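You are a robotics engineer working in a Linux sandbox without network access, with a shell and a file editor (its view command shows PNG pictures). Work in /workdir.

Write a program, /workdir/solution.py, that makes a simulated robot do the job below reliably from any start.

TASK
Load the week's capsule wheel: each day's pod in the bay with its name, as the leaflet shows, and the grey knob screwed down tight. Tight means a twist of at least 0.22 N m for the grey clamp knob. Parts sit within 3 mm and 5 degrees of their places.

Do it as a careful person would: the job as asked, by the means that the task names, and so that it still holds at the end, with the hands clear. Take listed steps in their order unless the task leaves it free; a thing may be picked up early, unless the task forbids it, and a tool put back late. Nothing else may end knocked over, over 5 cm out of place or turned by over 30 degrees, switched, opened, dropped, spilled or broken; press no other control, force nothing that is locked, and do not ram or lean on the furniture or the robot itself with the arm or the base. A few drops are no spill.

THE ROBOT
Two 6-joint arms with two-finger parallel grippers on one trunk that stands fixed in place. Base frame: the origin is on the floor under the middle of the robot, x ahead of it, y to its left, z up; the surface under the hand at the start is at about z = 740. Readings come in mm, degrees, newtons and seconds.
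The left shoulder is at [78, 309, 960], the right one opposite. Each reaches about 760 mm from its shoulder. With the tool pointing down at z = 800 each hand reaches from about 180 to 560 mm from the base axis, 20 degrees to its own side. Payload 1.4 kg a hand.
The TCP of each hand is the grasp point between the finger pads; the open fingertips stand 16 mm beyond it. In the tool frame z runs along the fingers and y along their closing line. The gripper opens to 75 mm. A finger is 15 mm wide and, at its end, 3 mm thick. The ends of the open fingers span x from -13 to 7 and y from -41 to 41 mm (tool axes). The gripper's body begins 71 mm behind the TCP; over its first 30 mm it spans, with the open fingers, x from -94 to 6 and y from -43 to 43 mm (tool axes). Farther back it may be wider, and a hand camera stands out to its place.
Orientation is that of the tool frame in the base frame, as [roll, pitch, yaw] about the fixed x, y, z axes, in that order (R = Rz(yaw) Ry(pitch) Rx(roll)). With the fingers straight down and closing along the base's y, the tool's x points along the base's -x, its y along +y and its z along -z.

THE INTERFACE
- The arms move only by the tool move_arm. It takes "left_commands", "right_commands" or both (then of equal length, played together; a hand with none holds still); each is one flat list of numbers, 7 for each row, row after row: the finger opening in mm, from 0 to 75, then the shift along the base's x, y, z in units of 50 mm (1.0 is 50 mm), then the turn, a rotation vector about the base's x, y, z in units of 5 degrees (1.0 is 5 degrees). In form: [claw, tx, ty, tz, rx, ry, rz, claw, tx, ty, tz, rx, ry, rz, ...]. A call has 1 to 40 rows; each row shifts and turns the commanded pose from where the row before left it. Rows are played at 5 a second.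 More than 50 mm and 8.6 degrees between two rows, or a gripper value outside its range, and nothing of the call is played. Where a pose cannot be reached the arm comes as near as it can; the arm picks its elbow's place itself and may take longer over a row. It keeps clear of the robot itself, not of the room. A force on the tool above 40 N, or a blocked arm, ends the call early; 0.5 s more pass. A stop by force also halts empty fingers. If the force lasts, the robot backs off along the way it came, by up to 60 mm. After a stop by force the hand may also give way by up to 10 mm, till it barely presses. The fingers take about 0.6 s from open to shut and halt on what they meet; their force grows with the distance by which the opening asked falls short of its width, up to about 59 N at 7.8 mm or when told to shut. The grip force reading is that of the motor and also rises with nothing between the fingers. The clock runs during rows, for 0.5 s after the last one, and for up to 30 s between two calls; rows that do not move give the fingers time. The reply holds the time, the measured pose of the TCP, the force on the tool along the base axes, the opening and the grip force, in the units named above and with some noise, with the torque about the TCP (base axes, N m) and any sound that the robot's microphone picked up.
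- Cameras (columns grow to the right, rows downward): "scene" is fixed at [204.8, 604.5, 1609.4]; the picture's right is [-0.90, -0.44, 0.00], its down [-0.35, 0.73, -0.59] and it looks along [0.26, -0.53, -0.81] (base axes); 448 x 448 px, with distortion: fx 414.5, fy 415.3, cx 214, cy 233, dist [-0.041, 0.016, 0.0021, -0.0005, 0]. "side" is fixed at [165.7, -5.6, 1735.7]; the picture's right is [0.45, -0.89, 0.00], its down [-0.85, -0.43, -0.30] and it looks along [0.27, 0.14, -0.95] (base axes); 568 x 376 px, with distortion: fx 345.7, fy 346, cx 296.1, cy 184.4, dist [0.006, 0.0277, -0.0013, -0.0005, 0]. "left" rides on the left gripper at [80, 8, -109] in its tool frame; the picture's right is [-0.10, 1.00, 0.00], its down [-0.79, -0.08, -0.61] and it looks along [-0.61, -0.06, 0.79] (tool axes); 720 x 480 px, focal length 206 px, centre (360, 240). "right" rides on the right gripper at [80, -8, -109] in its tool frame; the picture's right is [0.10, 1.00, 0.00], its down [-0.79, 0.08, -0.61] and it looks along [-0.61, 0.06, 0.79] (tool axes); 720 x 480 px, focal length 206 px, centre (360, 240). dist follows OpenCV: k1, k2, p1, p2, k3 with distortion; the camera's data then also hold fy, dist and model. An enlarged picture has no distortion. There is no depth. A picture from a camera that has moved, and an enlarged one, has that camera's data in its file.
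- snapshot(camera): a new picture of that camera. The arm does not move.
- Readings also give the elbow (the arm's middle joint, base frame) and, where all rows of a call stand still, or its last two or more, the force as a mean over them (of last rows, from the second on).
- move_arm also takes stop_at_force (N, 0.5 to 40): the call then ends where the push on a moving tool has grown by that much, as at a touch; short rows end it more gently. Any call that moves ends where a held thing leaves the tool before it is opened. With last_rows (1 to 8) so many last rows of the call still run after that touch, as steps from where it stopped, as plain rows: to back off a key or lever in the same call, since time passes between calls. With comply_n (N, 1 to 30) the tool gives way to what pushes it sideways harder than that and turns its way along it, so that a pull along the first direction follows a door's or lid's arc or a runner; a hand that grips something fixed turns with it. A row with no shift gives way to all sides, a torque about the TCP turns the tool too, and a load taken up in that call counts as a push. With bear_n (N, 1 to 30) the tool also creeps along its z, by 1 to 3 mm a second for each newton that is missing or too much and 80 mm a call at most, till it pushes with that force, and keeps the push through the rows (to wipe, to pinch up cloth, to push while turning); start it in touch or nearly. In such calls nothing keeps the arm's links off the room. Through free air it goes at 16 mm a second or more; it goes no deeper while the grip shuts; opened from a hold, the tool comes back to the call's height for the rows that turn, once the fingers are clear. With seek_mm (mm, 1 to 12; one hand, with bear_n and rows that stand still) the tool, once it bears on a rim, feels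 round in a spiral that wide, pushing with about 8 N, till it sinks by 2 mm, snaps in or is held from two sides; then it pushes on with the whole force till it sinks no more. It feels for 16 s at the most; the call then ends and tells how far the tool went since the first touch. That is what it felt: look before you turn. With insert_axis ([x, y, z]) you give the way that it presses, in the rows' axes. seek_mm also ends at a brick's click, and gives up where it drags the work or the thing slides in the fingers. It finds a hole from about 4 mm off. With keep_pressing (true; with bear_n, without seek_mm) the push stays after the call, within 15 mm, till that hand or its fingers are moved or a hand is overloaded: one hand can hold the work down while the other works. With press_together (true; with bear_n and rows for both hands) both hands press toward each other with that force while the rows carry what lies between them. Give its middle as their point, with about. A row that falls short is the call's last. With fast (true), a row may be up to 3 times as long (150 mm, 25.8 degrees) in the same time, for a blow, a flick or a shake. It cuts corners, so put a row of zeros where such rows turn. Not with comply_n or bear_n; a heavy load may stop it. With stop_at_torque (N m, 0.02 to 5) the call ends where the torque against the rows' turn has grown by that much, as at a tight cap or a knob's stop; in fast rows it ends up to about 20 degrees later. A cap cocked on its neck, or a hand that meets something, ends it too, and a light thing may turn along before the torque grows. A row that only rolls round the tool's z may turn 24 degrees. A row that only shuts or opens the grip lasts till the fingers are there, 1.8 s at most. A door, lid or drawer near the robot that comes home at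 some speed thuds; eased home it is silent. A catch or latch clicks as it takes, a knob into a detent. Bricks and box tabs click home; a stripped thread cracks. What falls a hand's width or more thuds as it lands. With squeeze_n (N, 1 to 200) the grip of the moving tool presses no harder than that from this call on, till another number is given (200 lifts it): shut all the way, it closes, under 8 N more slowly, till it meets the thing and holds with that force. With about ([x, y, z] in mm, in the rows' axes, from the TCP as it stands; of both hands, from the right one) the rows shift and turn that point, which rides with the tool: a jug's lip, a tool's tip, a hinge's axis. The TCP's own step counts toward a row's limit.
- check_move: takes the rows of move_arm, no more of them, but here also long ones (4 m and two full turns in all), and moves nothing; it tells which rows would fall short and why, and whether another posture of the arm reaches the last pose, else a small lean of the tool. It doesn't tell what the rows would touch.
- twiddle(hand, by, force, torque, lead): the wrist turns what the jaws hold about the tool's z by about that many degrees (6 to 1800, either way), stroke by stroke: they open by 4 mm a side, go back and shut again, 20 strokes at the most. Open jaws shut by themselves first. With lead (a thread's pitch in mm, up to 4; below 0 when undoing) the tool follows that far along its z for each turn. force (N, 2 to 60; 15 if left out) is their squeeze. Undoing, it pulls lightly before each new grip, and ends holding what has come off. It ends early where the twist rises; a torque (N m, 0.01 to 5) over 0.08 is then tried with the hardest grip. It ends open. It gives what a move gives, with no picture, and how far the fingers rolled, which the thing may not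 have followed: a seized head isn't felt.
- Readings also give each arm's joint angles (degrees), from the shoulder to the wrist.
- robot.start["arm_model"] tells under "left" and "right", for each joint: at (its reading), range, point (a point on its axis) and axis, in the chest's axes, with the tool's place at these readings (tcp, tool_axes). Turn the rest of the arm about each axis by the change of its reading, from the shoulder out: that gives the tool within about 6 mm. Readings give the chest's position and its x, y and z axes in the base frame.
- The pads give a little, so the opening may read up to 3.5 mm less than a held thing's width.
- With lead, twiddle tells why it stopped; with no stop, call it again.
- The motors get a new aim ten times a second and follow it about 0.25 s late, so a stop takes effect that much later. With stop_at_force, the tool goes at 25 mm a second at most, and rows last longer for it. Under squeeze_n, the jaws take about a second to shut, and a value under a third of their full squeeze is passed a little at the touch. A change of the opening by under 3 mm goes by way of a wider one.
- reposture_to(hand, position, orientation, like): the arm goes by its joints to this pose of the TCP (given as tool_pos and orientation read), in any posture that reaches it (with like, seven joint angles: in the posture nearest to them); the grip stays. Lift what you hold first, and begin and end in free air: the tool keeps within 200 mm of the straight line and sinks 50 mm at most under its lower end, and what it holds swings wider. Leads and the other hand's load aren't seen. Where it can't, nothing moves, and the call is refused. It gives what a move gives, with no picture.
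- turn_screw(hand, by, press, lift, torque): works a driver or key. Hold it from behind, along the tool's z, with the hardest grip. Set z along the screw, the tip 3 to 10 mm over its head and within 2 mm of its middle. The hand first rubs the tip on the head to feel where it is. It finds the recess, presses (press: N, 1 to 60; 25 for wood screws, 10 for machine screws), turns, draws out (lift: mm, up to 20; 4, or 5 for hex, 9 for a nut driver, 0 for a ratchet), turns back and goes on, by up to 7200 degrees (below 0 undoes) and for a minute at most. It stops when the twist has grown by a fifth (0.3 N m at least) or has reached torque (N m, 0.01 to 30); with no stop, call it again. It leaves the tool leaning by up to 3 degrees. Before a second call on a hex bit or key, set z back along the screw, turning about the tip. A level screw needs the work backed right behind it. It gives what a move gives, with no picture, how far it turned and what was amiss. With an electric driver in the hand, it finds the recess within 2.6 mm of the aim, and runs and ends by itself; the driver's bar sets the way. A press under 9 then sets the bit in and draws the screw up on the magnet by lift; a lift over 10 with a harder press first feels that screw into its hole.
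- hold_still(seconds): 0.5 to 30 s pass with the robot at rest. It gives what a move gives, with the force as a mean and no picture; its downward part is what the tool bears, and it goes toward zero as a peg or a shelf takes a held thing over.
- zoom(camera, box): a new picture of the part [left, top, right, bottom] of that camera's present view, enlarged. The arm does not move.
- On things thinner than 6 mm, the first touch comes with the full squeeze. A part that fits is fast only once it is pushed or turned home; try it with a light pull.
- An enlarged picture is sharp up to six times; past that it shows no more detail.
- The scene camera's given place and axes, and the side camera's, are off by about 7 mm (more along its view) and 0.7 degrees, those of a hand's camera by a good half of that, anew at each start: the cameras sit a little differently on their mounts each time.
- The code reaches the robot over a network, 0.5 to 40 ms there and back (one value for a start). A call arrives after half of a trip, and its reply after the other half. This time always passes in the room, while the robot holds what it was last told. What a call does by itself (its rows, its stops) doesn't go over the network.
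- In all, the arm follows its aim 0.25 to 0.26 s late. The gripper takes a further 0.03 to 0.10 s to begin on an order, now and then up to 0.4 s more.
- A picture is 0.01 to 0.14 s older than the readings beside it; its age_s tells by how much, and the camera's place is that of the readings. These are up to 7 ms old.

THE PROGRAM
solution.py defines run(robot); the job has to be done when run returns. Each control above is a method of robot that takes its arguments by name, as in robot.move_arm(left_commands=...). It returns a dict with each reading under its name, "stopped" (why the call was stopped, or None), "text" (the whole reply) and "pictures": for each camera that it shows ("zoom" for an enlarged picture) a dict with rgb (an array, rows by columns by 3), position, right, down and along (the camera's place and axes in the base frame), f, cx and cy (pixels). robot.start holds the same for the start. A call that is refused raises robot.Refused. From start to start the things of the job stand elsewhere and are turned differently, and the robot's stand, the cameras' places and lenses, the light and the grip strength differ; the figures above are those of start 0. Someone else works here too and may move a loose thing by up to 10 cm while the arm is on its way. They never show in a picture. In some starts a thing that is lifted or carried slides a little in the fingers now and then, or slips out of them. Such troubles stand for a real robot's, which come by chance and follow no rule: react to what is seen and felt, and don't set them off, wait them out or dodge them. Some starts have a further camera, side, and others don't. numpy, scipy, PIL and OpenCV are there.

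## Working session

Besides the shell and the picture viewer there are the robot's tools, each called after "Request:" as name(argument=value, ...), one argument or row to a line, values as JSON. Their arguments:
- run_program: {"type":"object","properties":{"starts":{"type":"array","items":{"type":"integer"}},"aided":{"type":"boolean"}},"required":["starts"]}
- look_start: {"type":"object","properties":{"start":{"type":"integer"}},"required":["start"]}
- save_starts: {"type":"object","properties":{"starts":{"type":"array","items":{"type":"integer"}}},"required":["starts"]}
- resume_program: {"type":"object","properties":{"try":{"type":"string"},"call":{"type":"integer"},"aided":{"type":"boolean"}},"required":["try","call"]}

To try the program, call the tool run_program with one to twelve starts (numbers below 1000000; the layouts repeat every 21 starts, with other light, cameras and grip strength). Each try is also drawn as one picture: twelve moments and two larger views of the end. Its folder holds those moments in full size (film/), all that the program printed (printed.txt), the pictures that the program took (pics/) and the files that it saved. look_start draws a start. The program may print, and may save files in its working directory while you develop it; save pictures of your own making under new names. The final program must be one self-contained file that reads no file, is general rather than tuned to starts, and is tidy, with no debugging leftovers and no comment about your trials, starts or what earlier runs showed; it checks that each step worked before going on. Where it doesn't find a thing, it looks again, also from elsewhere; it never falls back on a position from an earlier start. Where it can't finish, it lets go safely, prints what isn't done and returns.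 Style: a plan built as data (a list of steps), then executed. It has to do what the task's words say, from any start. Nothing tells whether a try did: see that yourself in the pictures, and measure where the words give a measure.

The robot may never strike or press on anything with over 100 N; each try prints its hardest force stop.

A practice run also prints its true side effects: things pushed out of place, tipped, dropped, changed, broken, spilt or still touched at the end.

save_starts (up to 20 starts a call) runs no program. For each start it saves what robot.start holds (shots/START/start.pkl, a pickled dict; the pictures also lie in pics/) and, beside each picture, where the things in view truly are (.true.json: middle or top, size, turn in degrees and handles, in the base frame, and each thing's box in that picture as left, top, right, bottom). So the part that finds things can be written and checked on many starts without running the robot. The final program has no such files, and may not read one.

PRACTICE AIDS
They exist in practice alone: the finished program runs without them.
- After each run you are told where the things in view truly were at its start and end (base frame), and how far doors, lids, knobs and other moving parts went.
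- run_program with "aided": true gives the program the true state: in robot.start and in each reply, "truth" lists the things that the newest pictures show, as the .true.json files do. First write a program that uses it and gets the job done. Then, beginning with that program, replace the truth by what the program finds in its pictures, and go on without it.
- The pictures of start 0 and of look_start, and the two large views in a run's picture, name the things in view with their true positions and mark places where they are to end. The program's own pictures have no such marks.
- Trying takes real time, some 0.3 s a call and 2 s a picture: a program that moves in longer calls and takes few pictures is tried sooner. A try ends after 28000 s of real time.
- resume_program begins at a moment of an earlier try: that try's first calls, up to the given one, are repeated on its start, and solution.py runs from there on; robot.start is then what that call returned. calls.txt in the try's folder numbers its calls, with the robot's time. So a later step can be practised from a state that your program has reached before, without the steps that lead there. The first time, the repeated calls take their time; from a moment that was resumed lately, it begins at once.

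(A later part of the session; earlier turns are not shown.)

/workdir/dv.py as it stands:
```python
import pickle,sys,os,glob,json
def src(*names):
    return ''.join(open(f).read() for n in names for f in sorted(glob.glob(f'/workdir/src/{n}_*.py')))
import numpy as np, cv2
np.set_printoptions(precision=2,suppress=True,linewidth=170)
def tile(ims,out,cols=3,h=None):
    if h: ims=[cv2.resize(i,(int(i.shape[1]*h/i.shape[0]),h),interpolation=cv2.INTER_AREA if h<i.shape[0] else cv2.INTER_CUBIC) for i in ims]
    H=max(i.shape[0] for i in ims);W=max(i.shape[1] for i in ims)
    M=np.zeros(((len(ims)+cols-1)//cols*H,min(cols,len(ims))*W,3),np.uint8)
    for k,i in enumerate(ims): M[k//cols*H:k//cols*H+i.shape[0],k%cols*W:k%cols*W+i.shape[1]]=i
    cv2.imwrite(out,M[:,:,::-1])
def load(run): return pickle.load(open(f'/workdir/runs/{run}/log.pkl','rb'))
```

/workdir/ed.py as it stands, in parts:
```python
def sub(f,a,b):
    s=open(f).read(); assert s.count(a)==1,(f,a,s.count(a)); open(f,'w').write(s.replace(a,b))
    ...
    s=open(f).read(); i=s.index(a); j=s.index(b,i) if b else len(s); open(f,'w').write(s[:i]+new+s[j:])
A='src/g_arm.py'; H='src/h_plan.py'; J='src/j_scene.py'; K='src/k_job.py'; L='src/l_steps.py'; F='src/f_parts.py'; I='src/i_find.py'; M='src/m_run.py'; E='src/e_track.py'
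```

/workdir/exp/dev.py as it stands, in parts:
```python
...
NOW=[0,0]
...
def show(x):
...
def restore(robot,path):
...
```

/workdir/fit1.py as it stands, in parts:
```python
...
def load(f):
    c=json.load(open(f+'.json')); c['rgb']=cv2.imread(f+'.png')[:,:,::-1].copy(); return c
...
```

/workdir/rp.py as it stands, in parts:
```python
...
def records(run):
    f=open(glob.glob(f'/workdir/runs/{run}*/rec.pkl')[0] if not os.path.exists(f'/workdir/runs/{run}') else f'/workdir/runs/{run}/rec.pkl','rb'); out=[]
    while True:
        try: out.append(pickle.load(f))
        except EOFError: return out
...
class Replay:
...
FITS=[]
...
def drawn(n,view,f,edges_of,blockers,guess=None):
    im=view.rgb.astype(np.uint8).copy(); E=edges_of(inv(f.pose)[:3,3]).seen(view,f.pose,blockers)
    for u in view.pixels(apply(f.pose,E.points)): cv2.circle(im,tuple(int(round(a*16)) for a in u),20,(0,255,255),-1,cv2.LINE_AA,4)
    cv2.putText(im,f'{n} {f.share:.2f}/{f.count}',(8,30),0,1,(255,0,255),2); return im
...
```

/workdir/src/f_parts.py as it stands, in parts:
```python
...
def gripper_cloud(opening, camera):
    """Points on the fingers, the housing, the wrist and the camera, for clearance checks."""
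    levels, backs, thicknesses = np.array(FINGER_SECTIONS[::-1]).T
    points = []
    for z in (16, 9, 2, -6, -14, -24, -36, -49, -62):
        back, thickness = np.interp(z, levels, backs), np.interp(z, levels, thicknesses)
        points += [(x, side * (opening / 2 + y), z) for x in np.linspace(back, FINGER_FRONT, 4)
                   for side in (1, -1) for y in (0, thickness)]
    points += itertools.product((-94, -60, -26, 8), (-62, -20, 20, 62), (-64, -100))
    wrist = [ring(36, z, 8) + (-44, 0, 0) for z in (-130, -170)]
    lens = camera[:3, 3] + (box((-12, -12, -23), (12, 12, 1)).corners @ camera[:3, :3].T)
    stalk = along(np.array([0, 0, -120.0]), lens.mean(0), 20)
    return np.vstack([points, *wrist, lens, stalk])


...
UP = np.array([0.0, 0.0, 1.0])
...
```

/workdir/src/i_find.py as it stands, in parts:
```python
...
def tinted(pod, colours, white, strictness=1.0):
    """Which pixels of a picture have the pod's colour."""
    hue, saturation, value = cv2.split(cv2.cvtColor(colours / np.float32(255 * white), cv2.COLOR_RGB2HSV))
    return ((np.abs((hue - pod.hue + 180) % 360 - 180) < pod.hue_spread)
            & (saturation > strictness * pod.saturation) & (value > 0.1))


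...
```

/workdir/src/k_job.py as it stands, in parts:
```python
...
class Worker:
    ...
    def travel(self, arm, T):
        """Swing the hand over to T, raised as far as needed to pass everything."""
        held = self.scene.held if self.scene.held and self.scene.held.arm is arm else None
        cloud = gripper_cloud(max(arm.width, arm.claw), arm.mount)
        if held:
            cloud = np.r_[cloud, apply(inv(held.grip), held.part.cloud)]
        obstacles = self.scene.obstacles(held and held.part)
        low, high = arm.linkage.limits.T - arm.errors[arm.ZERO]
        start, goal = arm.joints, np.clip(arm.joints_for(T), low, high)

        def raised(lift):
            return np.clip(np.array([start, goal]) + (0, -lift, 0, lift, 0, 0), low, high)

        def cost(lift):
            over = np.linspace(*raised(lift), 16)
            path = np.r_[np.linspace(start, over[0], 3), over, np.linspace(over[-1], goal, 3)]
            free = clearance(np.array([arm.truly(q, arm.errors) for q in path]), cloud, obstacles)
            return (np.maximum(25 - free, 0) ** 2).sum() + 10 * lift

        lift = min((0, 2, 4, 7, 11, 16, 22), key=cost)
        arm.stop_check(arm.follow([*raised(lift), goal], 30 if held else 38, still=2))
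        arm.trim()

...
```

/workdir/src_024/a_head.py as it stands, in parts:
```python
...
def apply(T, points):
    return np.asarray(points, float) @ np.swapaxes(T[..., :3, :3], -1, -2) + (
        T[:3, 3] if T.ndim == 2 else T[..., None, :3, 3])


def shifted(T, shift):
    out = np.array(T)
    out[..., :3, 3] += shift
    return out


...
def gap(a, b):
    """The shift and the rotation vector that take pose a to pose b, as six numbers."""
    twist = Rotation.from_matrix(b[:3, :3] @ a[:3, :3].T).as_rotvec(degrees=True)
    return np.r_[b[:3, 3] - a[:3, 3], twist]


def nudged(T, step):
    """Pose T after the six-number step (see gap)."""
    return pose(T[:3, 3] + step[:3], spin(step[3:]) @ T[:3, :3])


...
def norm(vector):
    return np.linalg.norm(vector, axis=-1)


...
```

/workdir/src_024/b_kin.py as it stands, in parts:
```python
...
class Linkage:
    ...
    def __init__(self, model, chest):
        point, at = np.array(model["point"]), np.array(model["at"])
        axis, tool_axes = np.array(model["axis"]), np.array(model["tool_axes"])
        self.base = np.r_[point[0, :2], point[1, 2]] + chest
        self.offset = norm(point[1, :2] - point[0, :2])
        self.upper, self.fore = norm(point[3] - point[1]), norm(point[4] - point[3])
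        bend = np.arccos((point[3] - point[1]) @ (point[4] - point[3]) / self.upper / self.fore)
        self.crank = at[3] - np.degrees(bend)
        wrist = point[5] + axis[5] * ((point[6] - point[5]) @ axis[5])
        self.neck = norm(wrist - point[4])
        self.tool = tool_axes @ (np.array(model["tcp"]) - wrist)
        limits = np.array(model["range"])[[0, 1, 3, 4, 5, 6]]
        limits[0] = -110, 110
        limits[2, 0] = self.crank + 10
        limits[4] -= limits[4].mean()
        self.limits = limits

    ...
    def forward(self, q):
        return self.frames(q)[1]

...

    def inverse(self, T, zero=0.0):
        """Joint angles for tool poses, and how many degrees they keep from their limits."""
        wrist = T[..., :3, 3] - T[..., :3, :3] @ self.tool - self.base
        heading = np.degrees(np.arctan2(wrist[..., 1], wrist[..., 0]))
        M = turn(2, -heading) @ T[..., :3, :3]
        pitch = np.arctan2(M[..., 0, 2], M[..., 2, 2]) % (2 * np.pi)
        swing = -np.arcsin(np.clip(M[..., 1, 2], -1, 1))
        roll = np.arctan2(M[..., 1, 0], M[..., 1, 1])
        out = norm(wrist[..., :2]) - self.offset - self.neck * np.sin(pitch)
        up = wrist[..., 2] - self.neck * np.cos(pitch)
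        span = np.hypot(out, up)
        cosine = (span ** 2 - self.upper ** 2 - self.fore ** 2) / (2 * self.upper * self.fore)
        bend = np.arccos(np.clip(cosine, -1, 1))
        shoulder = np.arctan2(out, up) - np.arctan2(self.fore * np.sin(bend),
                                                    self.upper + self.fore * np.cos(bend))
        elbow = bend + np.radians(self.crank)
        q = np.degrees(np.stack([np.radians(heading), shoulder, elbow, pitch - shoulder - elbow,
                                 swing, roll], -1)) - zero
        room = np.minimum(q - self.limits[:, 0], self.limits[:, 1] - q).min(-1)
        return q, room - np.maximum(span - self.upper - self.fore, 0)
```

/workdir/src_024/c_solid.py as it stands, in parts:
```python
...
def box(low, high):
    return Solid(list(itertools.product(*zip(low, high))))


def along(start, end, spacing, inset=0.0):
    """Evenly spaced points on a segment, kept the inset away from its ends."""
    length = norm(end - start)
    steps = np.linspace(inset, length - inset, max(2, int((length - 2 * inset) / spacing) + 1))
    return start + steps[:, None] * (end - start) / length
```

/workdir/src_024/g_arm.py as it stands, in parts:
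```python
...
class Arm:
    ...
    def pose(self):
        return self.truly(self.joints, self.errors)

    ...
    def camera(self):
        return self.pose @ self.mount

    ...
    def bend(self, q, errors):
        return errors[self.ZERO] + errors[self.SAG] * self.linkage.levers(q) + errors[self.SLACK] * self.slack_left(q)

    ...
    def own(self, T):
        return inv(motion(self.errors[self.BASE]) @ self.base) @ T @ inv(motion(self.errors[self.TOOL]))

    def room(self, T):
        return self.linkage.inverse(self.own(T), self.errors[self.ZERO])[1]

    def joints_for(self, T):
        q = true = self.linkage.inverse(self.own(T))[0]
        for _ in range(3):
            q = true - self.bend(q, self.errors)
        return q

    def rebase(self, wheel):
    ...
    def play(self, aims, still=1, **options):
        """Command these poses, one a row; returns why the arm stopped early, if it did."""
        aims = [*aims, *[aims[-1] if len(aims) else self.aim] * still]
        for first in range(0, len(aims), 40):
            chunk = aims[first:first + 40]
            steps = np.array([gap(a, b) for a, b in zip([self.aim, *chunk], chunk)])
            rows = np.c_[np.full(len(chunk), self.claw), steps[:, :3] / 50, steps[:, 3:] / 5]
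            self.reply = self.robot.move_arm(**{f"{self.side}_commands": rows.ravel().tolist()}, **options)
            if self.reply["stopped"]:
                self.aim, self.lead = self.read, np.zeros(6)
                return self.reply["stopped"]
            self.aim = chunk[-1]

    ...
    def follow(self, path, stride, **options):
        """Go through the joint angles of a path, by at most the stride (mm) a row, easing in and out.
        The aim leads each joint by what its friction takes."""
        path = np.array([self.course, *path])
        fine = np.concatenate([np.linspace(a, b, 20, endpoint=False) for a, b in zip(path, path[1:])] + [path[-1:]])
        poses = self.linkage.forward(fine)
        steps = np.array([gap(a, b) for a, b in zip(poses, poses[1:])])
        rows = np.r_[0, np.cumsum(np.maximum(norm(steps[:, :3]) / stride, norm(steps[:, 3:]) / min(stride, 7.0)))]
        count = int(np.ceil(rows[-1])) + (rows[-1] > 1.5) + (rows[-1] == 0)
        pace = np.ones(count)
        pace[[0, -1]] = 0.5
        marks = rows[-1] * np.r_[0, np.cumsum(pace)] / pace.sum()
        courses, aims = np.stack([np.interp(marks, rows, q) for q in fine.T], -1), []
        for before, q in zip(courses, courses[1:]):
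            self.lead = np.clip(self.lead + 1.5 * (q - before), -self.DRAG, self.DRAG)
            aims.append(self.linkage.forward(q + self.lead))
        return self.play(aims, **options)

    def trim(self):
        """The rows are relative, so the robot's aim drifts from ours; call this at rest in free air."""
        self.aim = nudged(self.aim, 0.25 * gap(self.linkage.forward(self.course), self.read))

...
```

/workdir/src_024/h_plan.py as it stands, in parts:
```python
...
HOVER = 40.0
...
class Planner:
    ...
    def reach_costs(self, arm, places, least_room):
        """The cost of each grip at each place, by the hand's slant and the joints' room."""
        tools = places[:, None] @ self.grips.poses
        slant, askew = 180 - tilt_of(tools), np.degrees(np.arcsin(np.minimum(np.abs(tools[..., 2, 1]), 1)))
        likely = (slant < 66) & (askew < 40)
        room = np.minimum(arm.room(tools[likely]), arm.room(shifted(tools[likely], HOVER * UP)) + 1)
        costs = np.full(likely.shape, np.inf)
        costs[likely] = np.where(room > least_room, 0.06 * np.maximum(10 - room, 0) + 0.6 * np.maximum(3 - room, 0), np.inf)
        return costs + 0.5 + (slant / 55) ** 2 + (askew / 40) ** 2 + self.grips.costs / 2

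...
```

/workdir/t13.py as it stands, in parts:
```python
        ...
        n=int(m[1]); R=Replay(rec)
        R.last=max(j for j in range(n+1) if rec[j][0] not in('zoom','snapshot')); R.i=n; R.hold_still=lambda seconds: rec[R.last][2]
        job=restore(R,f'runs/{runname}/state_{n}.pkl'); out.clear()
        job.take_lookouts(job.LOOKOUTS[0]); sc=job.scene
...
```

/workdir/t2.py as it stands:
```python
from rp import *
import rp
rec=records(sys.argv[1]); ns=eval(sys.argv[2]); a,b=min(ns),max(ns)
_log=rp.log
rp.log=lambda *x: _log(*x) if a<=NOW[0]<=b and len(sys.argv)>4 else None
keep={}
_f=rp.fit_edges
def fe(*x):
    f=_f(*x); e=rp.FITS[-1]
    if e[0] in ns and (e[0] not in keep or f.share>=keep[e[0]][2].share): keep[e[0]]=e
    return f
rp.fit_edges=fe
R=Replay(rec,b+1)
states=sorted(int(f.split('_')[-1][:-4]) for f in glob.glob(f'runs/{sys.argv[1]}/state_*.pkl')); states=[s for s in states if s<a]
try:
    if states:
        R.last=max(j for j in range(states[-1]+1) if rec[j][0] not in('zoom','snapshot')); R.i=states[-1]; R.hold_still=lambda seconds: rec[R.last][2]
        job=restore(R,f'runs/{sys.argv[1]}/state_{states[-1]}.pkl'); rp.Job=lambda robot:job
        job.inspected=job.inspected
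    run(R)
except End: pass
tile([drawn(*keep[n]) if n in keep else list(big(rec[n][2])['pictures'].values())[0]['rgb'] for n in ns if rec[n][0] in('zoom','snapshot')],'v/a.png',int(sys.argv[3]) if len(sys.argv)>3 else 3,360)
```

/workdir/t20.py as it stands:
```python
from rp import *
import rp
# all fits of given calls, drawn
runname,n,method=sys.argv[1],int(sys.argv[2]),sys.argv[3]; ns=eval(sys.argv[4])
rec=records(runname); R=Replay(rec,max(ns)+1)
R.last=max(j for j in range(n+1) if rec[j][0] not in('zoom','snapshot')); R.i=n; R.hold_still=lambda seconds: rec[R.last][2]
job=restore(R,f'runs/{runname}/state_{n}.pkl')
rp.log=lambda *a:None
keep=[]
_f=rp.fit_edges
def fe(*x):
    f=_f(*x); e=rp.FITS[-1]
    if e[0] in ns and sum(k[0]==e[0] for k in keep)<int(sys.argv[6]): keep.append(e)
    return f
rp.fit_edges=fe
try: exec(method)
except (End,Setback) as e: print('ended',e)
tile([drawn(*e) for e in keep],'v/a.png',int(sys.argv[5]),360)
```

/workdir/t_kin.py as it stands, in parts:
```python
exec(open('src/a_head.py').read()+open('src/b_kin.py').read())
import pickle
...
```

View /workdir/runs/025_start10/film.png

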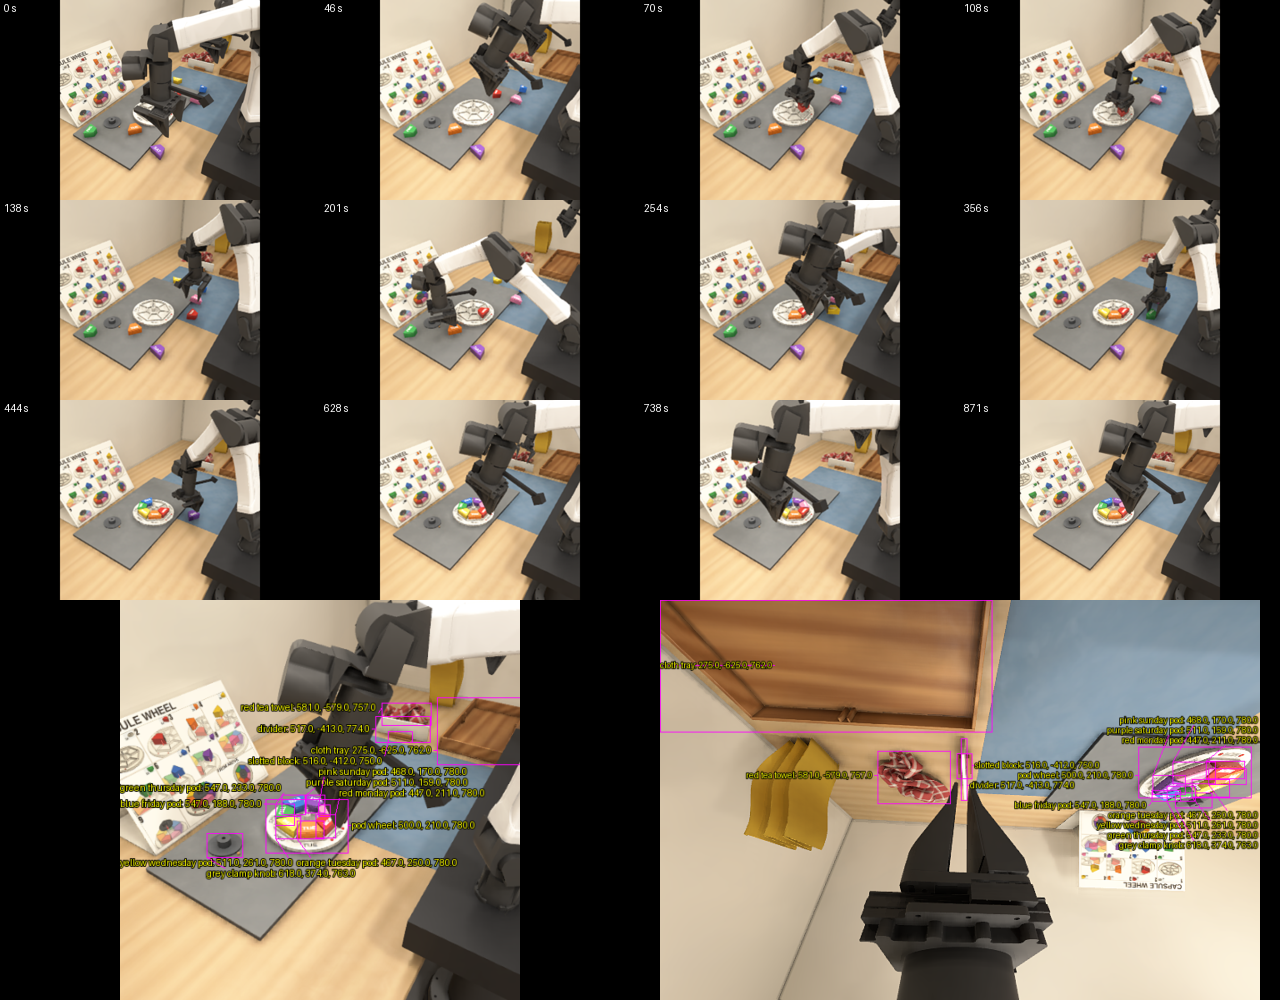

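```bash
cd /workdir; grep -E "SETBACK|STOP|SOUND|UNSEAT|next_tr|> seat|> overlook|> insp|> mount|> tight" runs/025_start12/log.txt | cut -c1-150 | head -60;  python -c "
import json
for t in json.load(open('shots/12/pics/000_scene.true.json'))['things']: print(t['name'],t['centre'],t['yaw'],t['tilt'],t['size'])"; python t20.py 025_start10 421 'job.seat(job.scene.pods[6])' '[424,425]' 4 4
```

```text
[4 6s] > overlook left 0 200
[6 10s] > overlook left 60 160
[8 14s] > overlook left -60 130
[14 25s] > overlook right 0 200
[16 29s] > overlook right 60 160
[18 33s] > overlook right -60 130
[20 38s] > seat Mon
[34 44s]    next_transfer True -> <left Mon w40 slant0 room21 FINAL> 
[43 61s]    next_transfer True -> <left Mon w40 slant1 room23 FINAL> 
[56 76s] > seat Tue
[71 83s]    next_transfer True -> <right Tue w57 slant45 room34 [-165.  -90.    2.] h180.0 t180.0> 
[74 109s]    next_transfer True -> <right Tue w57 slant25 room24 [-165.  -90.    2.] h90.0 t0.0> 
[76 116s]    next_transfer True -> <right Tue w40 slant25 room61 [-165.  -90.    2.] h0.0 t0.0> 
[78 121s]    next_transfer True -> <right Tue w28 slant21 room28 [ -65.  -180.    20.5] h-60.0 t90.0> 
[80 127s]    next_transfer True -> <right Tue w28 slant5 room37 [ -65. -180.   20.] h-120.0 t90.0> 
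[82 143s]    next_transfer True -> <right Tue w28 slant31 room24 [ -65.  -180.    20.5] h-60.0 t90.0> 
[84 149s]    next_transfer True -> <right Tue w28 slant36 room21 [ -65.  -180.    20.5] h-60.0 t90.0> 
[86 156s] SETBACK in pick the Tuesday pod is not where it was
[86 156s] > seat Tue
[99 162s]    next_transfer True -> <left Tue w57 slant0 room24 [-165.  -90.    2.] h60.0 t0.0> 
[109 175s]    next_transfer True -> <left Tue w57 slant2 room25 [-165.  -90.    2.] h60.0 t0.0> 
[127 195s]    next_transfer True -> <left Tue w40 slant0 room23 FINAL> 
[137 210s]    next_transfer True -> <left Tue w40 slant0 room23 FINAL> 
[153 227s] > seat Wed
[166 232s]    next_transfer True -> <right Wed w40 slant0 room19 [-165.  -90.    2.] h30.0 t0.0> 
[175 248s]    next_transfer True -> <right Wed w40 slant1 room19 [-165.  -90.    2.] h30.0 t0.0> 
[193 262s]    next_transfer True -> <left Wed w40 slant10 room28 FINAL> 
[197 270s]    next_transfer True -> None 
[197 270s] SETBACK in seat there is no way to take hold of the Wednesday pod
[198 273s] > seat Wed
[210 279s]    next_transfer True -> <left Wed w40 slant10 room28 FINAL> 
[220 293s]    next_transfer True -> <left Wed w40 slant10 room29 FINAL> 
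[229 303s] SETBACK in fit_in the wheel is not where it was
[230 305s]    next_transfer False -> <left Wed w40 slant5 room39 [-165.  -90.    2.] h0.0 t0.0> 
[237 316s] > seat Wed
[251 323s]    next_transfer True -> <left Wed w40 slant10 room28 FINAL> 
[261 340s]    next_transfer True -> <left Wed w40 slant10 room28 FINAL> 
[294 378s] > seat Thu
[305 384s]    next_transfer True -> <left Thu w40 slant5 room18 [-165.  -90.    2.] h120.0 t0.0> 
[315 399s]    next_transfer True -> <left Thu w40 slant5 room19 [-165.  -90.    2.] h120.0 t0.0> 
[332 420s]    next_transfer True -> <left Thu w40 slant20 room19 FINAL> 
[342 435s]    next_transfer True -> <left Thu w40 slant20 room24 FINAL> 
[361 459s] > seat Fri
[371 466s]    next_transfer True -> <right Fri w57 slant35 room41 [-165.  -90.    2.] h180.0 t0.0> 
[384 484s]    next_transfer True -> <right Fri w57 slant36 room39 [-165.  -90.    2.] h180.0 t0.0> 
[400 499s]    next_transfer True -> <left Fri w40 slant12 room21 FINAL> 
[410 514s]    next_transfer True -> <left Fri w40 slant12 room22 FINAL> 
[426 534s] > seat Sat
[435 541s]    next_transfer True -> <left Sat w57 slant0 room16 [-165.  -90.    2.] h0.0 t0.0> 
[444 556s]    next_transfer True -> <left Sat w57 slant1 room16 [-165.  -90.    2.] h0.0 t0.0> 
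[458 575s]    next_transfer True -> <right Sat w40 slant20 room15 FINAL> 
[468 590s]    next_transfer True -> <right Sat w40 slant20 room17 FINAL> 
[545 676s] > seat Sun
[553 682s]    next_transfer True -> <right Sun w40 slant25 room16 FINAL> 
[563 695s]    next_transfer True -> <right Sun w40 slant26 room19 FINAL> 
[595 730s] > inspect
[595 730s] > overlook right 0 120
[597 735s] > overlook left 0 120
[600 742s] > mount
[607 748s]    next_transfer True -> <left cla w30 slant30 room55 FINAL> 
red monday pod [351.0, -114.0, 754.0] 46.0 0 [65.0, 40.0, 28.0]
orange tuesday pod [363.0, 362.0, 754.0] -63.0 0 [65.0, 40.0, 28.0]
yellow wednesday pod [433.0, -253.0, 766.0] 104.0 0 [65.0, 40.0, 28.0]
green thursday pod [452.0, 395.0, 760.0] 31.0 18 [65.0, 40.0, 28.0]
blue friday pod [645.0, -153.0, 766.0] -47.0 0 [65.0, 40.0, 28.0]
purple saturday pod [544.0, 410.0, 754.0] 155.0 0 [65.0, 40.0, 28.0]
pink sunday pod [350.0, -199.0, 754.0] 14.0 0 [65.0, 40.0, 28.0]
grey clamp knob [642.0, 265.0, 763.0] 124.0 0 [80.0, 80.0, 22.0]
divider [515.0, -550.0, 774.0] 0.0 0 [189.0, 8.0, 58.0]
slotted block [515.0, -550.0, 750.0] 0.0 0 [80.0, 40.0, 20.0]
pod wheel [500.0, 60.0, 780.0] -90.0 0 [200.0, 200.0, 56.0]
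ended Traceback (most recent call last):
  File "<string>", line 3, in <module>
    for t in json.load(open('shots/12/pics/000_scene.true.json'))['things']: print(t['name'],t['centre'],t['yaw'],t['tilt'],t['size'])
                                                                                                         ~^^^^^^^
KeyError: 'yaw'
```

View /workdir/v/a.png

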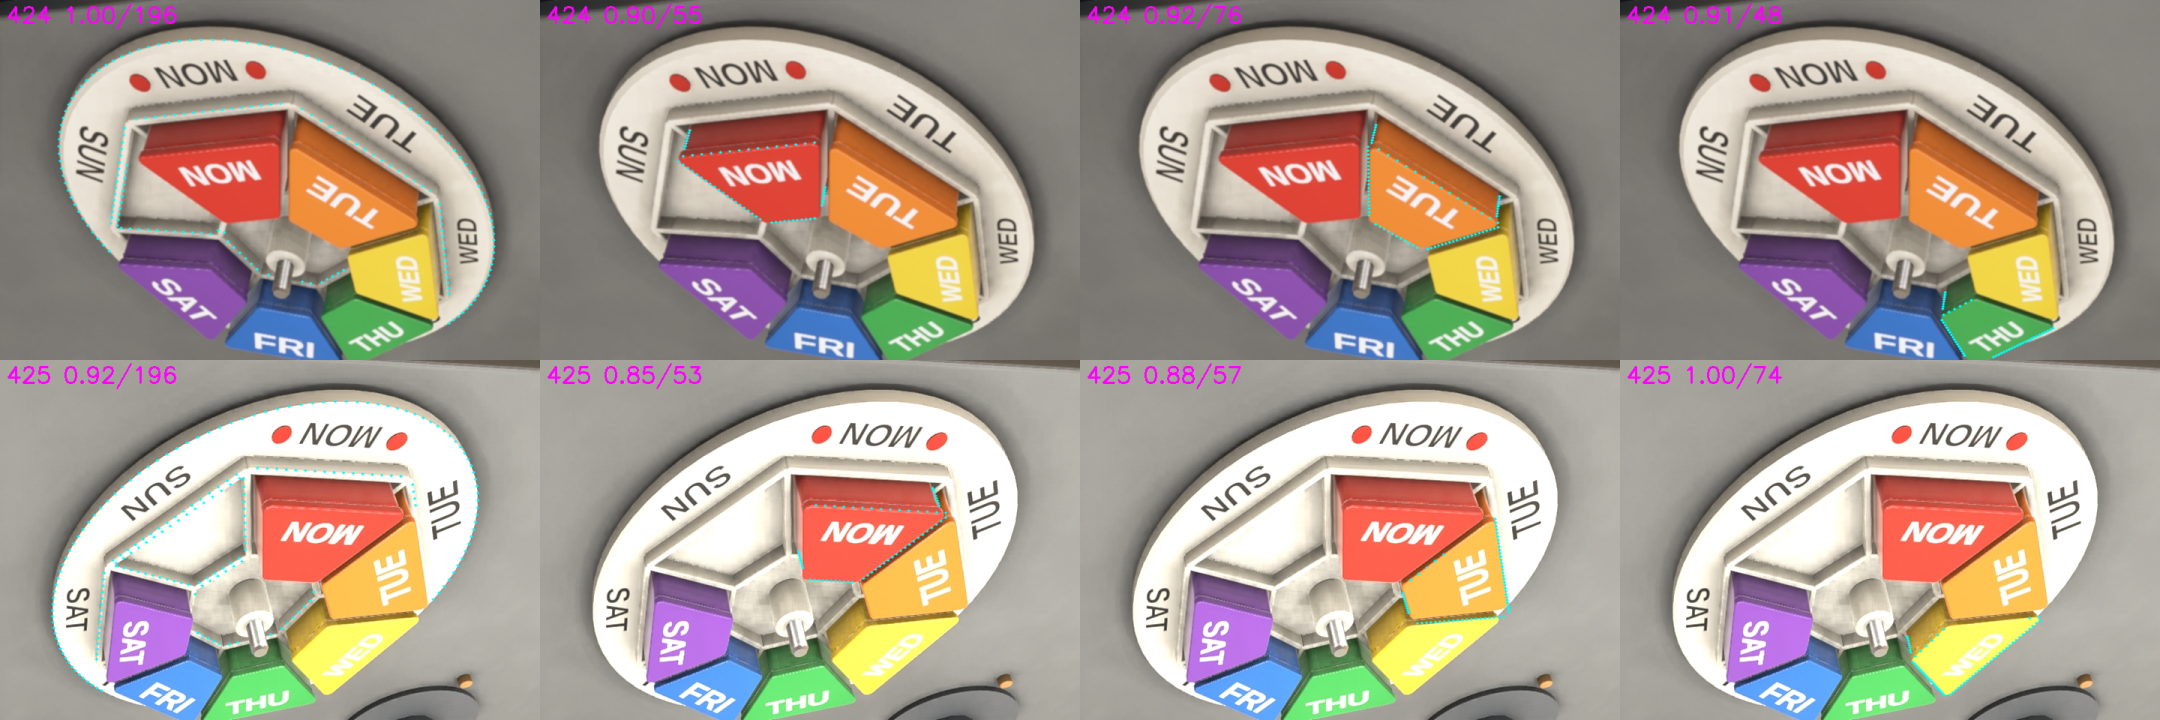

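```bash
cd /workdir; awk -F'[][ ]' '($2>=56 && $2<=76)' runs/025_start12/log.txt | grep -v "check_bays\|trim" | cut -c1-170; awk -F'[][ ]' '($2>=193 && $2<=197)' runs/025_start12/log.txt | grep -v "check_bays\|trim" | cut -c1-170; python t2.py 025_start12 '[61,62,63,64,74,76]' 3
```

```text
[56 76s]    learn left fit0.99/437 [-0.6 -0.9  0.8 -0.  -0.  -0.2]
[56 76s] > seat Tue
[56 76s] saved
[56 76s] > survey Tue
[57 80s]    travel left [-167.6  146.3  288. ] h-178.9 t153.0 -> None 
[58 83s]    travel right [-161.7 -207.8  288. ] h-177.3 t153.0 -> None 
[59 83s]    learn left fit0.98/519 [ 1.   2.3 -0.   0.1 -0.   0.2]
[60 83s]    learn right fit0.99/529 [-1.3  1.3 -0.2 -0.1 -0.1  0.2]
[63 83s]    measure left Tue [-144.4  294.1   10. ] -> [-140.1  298.8    7.8] h177.5 t77.2 fit0.72/75 
[64 83s]    measure right Tue [-140.9  288.1   10. ] -> None fit0.53/63
[65 83s]    measure right Tue [   1.9 -584.    10. ] -> [ -13.9 -568.2   21.6] h113.4 t138.5 fit0.86/89 
[66 83s]    measure right Wed [ -62.1 -310.    10. ] -> [ -68.  -312.3   14.8] h13.9 t0.5 fit0.98/115 
[67 83s]    measure left Thu [-44.3 331.8  10. ] -> [-48.1 334.1   7.5] h-56.7 t18.3 fit0.98/125 
[68 83s]    measure right Fri [ 147.6 -220.6   10. ] -> [ 144.3 -213.    14.1] h-136.9 t0.5 fit1.00/117 
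[69 83s]    measure left Sat [ 40.7 352.9  10. ] -> [ 44.5 350.1   0.7] h65.5 t0.6 fit1.00/117 
[70 83s]    measure right Sun [-149.6 -260.3   10. ] -> [-150.8 -258.6    3. ] h-76.3 t0.2 fit0.95/99 
[71 83s]    measure left cla [142.9 205.3   0. ] -> [143.2 204.8  -1.4] h-0.0 t0.2 fit0.93/148 
[71 83s]    search [left,right] [Tue,Wed,Thu,Fri,Sat,Sun,cla] -> None 
[71 83s]    next_transfer True -> <right Tue w57 slant45 room34 [-165.  -90.    2.] h180.0 t180.0> 
[71 83s] > pick <right Tue w57 slant45 room34 [-165.  -90.    2.] h180.0 t180.0>
[72 105s]    travel left [-202.   370.7  268. ] h-178.9 t160.0 -> None 
[73 109s]    travel right [ -10.9 -582.1   72. ] h-95.8 t174.0 -> None 
[74 109s]    measure right Tue -> [  20.8 -627.4   28.1] h54.6 t76.3 fit0.67/49 [  28.3  -51.    14.3    9.  -165.8   52.3] 
[74 109s]    next_transfer True -> <right Tue w57 slant25 room24 [-165.  -90.    2.] h90.0 t0.0> 
[74 109s] > pick <right Tue w57 slant25 room24 [-165.  -90.    2.] h90.0 t0.0>
[75 116s]    travel right [  36.7 -607.8   66.1] h113.7 t127.6 -> None 
[76 116s]    measure right Tue -> [  28.5 -550.1   22.7] h-105.1 t12.0 fit0.86/48 [  7.7  77.3  -5.3   8.3  96.4 149.4] 
[76 116s]    next_transfer True -> <right Tue w40 slant25 room61 [-165.  -90.    2.] h0.0 t0.0> 
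[76 116s] > pick <right Tue w40 slant25 room61 [-165.  -90.    2.] h0.0 t0.0>
[193 262s]    measure left cla [142.9 205.3   0. ] -> [143.  205.   -1.3] h-0.0 t0.2 fit0.94/150 
[193 262s]    search [left,right] [Wed,Thu,Fri,Sat,Sun,cla] -> None 
[193 262s]    next_transfer True -> <left Wed w40 slant10 room28 FINAL> 
[193 262s] > pick <left Wed w40 slant10 room28 FINAL>
[194 267s]    travel right [-178.9 -483.8  268. ] h-177.3 t160.0 -> None 
[195 270s]    travel left [-165.8  -84.8   57.5] h120.2 t170.0 -> None 
[196 270s]    learn left fit0.95/353 [-1.9 -2.2 -0.1 -0.   0.2 -0.1]
[197 270s]    measure left Wed -> [-157.3  -50.1  -34.2] h-155.8 t81.5 fit0.71/51 [  5.6  39.2 -36.1  77.1 -66.8 112.5] 
[197 270s]    next_transfer True -> None 
[197 270s] SETBACK in seat there is no way to take hold of the Wednesday pod
[197 270s] > recover
```

View /workdir/v/a.png

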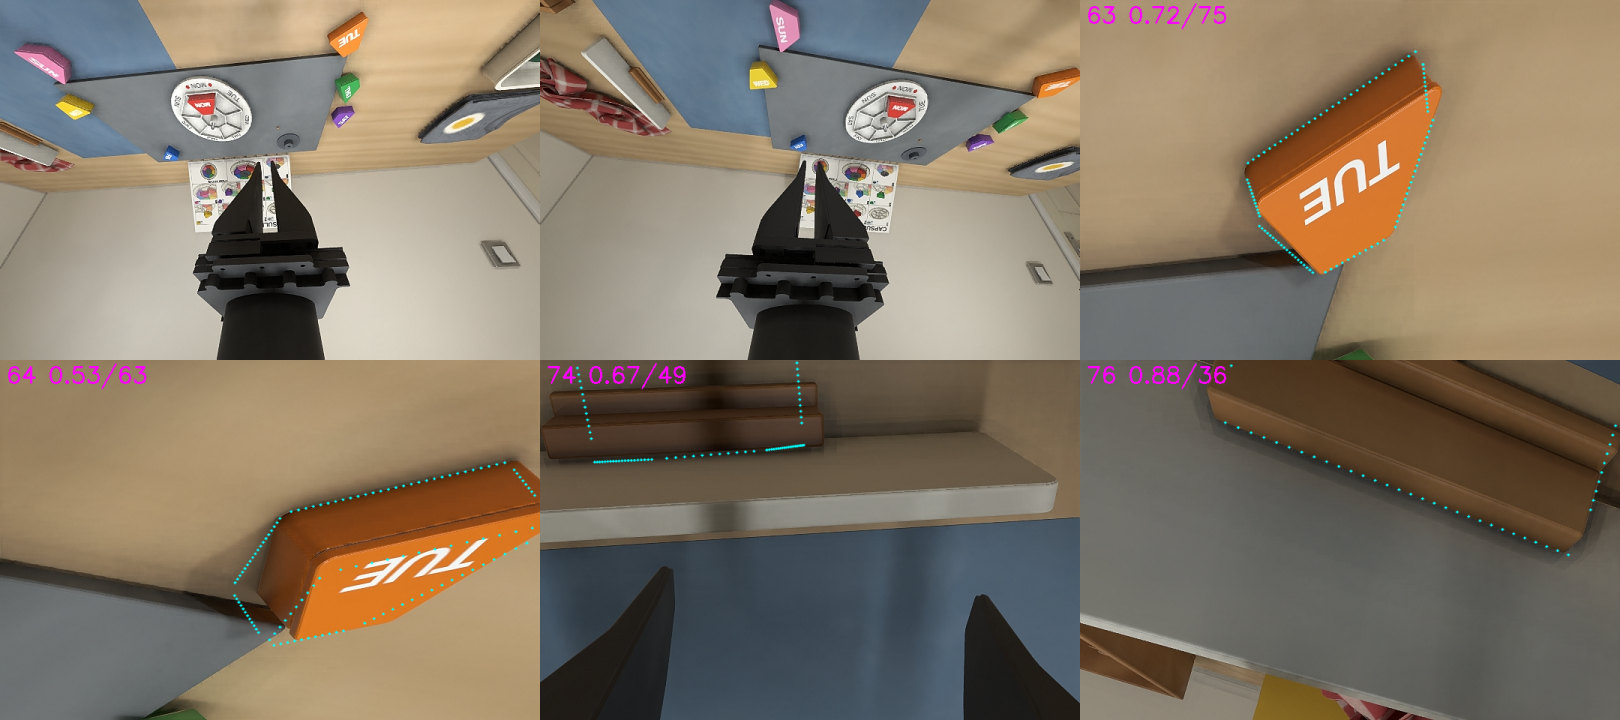

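```bash
cd /workdir; cat > t22.py <<'E'
from rp import *
import rp
runname,n,method=sys.argv[1],int(sys.argv[2]),sys.argv[3]; ns=eval(sys.argv[4])
rec=records(runname); R=Replay(rec,max(ns)+1)
R.last=max(j for j in range(n+1) if rec[j][0] not in('zoom','snapshot')); R.i=n; R.hold_still=lambda seconds: rec[R.last][2]
job=restore(R,f'runs/{runname}/state_{n}.pkl')
rp.log=lambda *a:None
keep=[]
_f=rp.fit_edges
def fe(*x):
    f=_f(*x); e=rp.FITS[-1]
    if e[0] in ns: keep.append(drawn(*e)); print(e[0],show(f))
    return f
rp.fit_edges=fe
_b=rp.pod_blobs
def pb(view,camera,white,pod,height):
    r=_b(view,camera,white,pod,height)
    if NOW[0] in ns:
        print('white',white,[(b.spot.round(),round(b.misfit,2)) for b in r]); sm=cv2.GaussianBlur(view.rgb,(0,0),.8)
        keep.append(np.repeat(np.uint8(sum(60*tinted(pod,sm,white,s) for s in(.8,1,1.2,1.45)))[...,None],3,2))
    return r
rp.pod_blobs=pb
try: exec(method)
except (End,Setback) as e: print('ended',e)
tile(keep,'v/a.png',4,280)
E
python t22.py 025_start12 56 'job.seat(job.scene.pods[1])' '[63]'; cat t13.py
```

```text
white [1. 1. 1.] [(array([-144.,  293.,   10.]), np.float64(0.02)), (array([-143.,  293.,   10.]), np.float64(0.06)), (array([-143.,  293.,   10.]), np.float64(0.08)), (array([-139.,  298.,   10.]), np.float64(0.5)), (array([-156.,  290.,   10.]), np.float64(1.23))]
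63 fit0.60/71
63 fit0.53/67
63 fit0.72/75
63 fit0.54/67
63 fit0.61/73
63 fit0.54/67
63 fit0.54/64
ended 
from rp import *
import rp,re
out=[]
rp.log=lambda *a: out.append(' '.join(map(str,a)))
for runname in sys.argv[1:]:
    rec=records(runname)
    for m in re.finditer(r'\[(\d+) \d+s\] > (seat (\S+)|mount)',open(f'runs/{runname}/log.txt').read()):
        n=int(m[1]); R=Replay(rec)
        R.last=max(j for j in range(n+1) if rec[j][0] not in('zoom','snapshot')); R.i=n; R.hold_still=lambda seconds: rec[R.last][2]
        job=restore(R,f'runs/{runname}/state_{n}.pkl'); out.clear()
        job.take_lookouts(job.LOOKOUTS[0]); sc=job.scene
        arms=[a for a in job.arms if job.get_bearings(a)]
        sc.search(arms,[p for p in sc.parts if not p.placed])
        print(runname[4:],n,[o for o in out if 'UNS' in o],[o.split('->')[1].count(',')+1 for o in out if 'check_bays' in o],' '.join(f'{p.name[:3]}:{p.certainty:.2f}/t{tilt_of(p.pose):.0f}' if p.certainty else p.name[:3]+':NONE' for p in sc.parts if not p.placed),sum('measure' in o for o in out))
```

View /workdir/v/a.png

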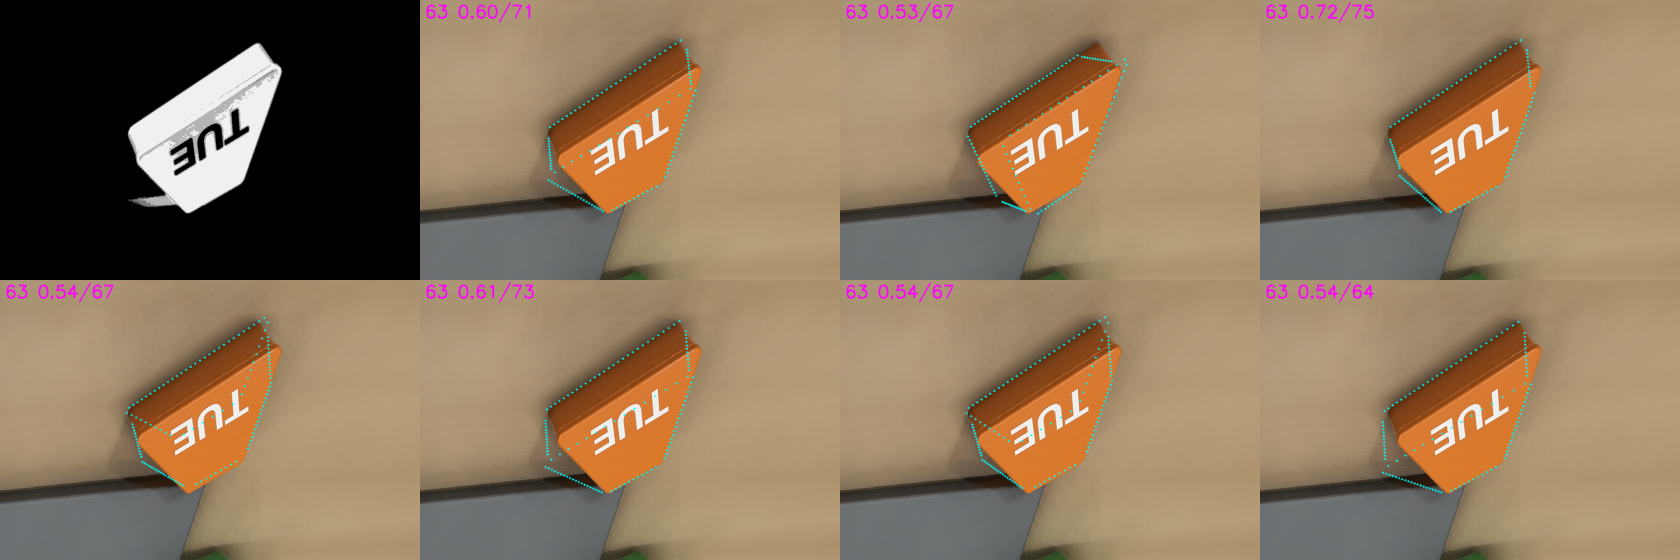

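```bash
cd /workdir; cp -r src src_025; cat ed.py; cat > /tmp/e1.py <<'E'
from ed import *
B='src/b_kin.py'; G='src/g_arm.py'
# reach
sub(B,'''        limits[2, 0] = self.crank + 10
''','')
sub(B,'''        """Joint angles for tool poses, and how many degrees they keep from their limits."""''',
'''        """Joint angles for tool poses, and the room that is left: in degrees to the joints' limits, or
        in mm to full stretch. A straight arm is erratic, so the elbow keeps a bend, even if it falls short."""''')
sub(B,'''        bend = np.arccos(np.clip(cosine, -1, 1))
        shoulder''','''        bend = np.arccos(np.clip(cosine, -1, np.cos(np.radians(least_bend))))
        shoulder''')
sub(B,"def inverse(self, T, zero=0.0):","def inverse(self, T, zero=0.0, least_bend=0.0):")
sub(B,'''        return q, room - np.maximum(span - self.upper - self.fore, 0)''','''        return q, np.minimum(room, self.upper + self.fore - span - 2)''')
sub(B,'''        """Joint angles for tool poses, and the room that is left: in degrees to the joints' limits, or
        in mm to full stretch. A straight arm is erratic, so the elbow keeps a bend, even if it falls short."""''',
'''        """Joint angles for tool poses, and the room that is left: in degrees to the joints' limits,
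        or in mm to a nearly straight arm."""''')
sub(G,'''        q = true = self.linkage.inverse(self.own(T))[0]
        for _ in range(3):
            q = true - self.bend(q, self.errors)
        return q
''','''        """What to command for a pose. A straight arm is erratic, so it rather falls short."""
        q = true = self.linkage.inverse(self.own(T))[0]
        for _ in range(3):
            q = true - self.bend(q, self.errors)
        return self.linkage.inverse(self.linkage.forward(q), least_bend=9)[0]
''')
sub(G,'''            if self.reply["stopped"]:
                self.aim, self.lead = self.read, np.zeros(6)
                return self.reply["stopped"]
''','''            why = self.reply["stopped"] or ("out of reach" in self.reply["text"] and "the hand fell short")
            if why:
                self.aim, self.lead = self.read, np.zeros(6)
                return why
''')
sub(G,'''        path = np.array([self.course, *path])
''','''        path = np.array([self.course, *np.clip(path, *self.linkage.limits.T + [[0.5], [-0.5]])])
''')
sub(G,'''        self.aim = nudged(self.aim, 0.25 * gap(self.linkage.forward(self.course), self.read))''',
'''        drift = gap(self.linkage.forward(self.course), self.read)
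        self.aim = nudged(self.aim, drift if norm(drift) > 20 else 0.25 * drift)''')
sub(K,'''        low, high = arm.linkage.limits.T - arm.errors[arm.ZERO]
        start, goal = arm.joints, np.clip(arm.joints_for(T), low, high)
''','''        start, goal = arm.joints, arm.joints_for(T)
''')
sub(K,"(0, -lift, 0, lift, 0, 0), low, high)","(0, -lift, 0, lift, 0, 0), *arm.linkage.limits.T)")
sub(H,"arm.room(shifted(tools[likely], HOVER * UP)) + 1)","arm.room(shifted(tools[likely], HOVER * UP)) + 3)")
sub(H,"0.6 * np.maximum(3 - room, 0)","0.5 * np.maximum(4 - room, 0)")
# camera cloud
sub(F,"lens = camera[:3, 3] + (box((-12, -12, -23), (12, 12, 1)).corners @ camera[:3, :3].T)",
      "lens = apply(camera, list(itertools.product((-12, 0, 12), (-12, 0, 12), (-23, -11, 1))))")
sub(F,"stalk = along(np.array([0, 0, -120.0]), lens.mean(0), 20)","stalk = along(np.array([0, 0, -120.0]), lens.mean(0), 12)")
E
python /tmp/e1.py; grep -n "WHEEL\b" src/*.py | cut -c1-150
```

```text
def sub(f,a,b):
    s=open(f).read(); assert s.count(a)==1,(f,a,s.count(a)); open(f,'w').write(s.replace(a,b))
def cut(f,a,b,new):
    s=open(f).read(); i=s.index(a); j=s.index(b,i) if b else len(s); open(f,'w').write(s[:i]+new+s[j:])
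A='src/g_arm.py'; H='src/h_plan.py'; J='src/j_scene.py'; K='src/k_job.py'; L='src/l_steps.py'; F='src/f_parts.py'; I='src/i_find.py'; M='src/m_run.py'; E='src/e_track.py'
src/f_parts.py:56:WHEEL = [cylinder(WHEEL_RADIUS + 1, 0, BAY_FLOOR), Solid(np.r_[ring(84, 0, 7), ring(84, WALL_TOP, 7)]), *POST]
src/j_scene.py:18:        return [solid.moved(self.board) for solid in (*SURFACES, PIN, LEAFLET)] + WHEEL + self.solids(without)
src/j_scene.py:64:            guess, blockers = inv(arm.camera) @ pod.goal, self.blockers(arm, pod, WHEEL)
src/j_scene.py:78:        blockers = self.blockers(arm, part, WHEEL)
src/j_scene.py:100:        touching = clearance(poses, part.cloud, obstacles[:2] + WHEEL[:1]) < 0
```

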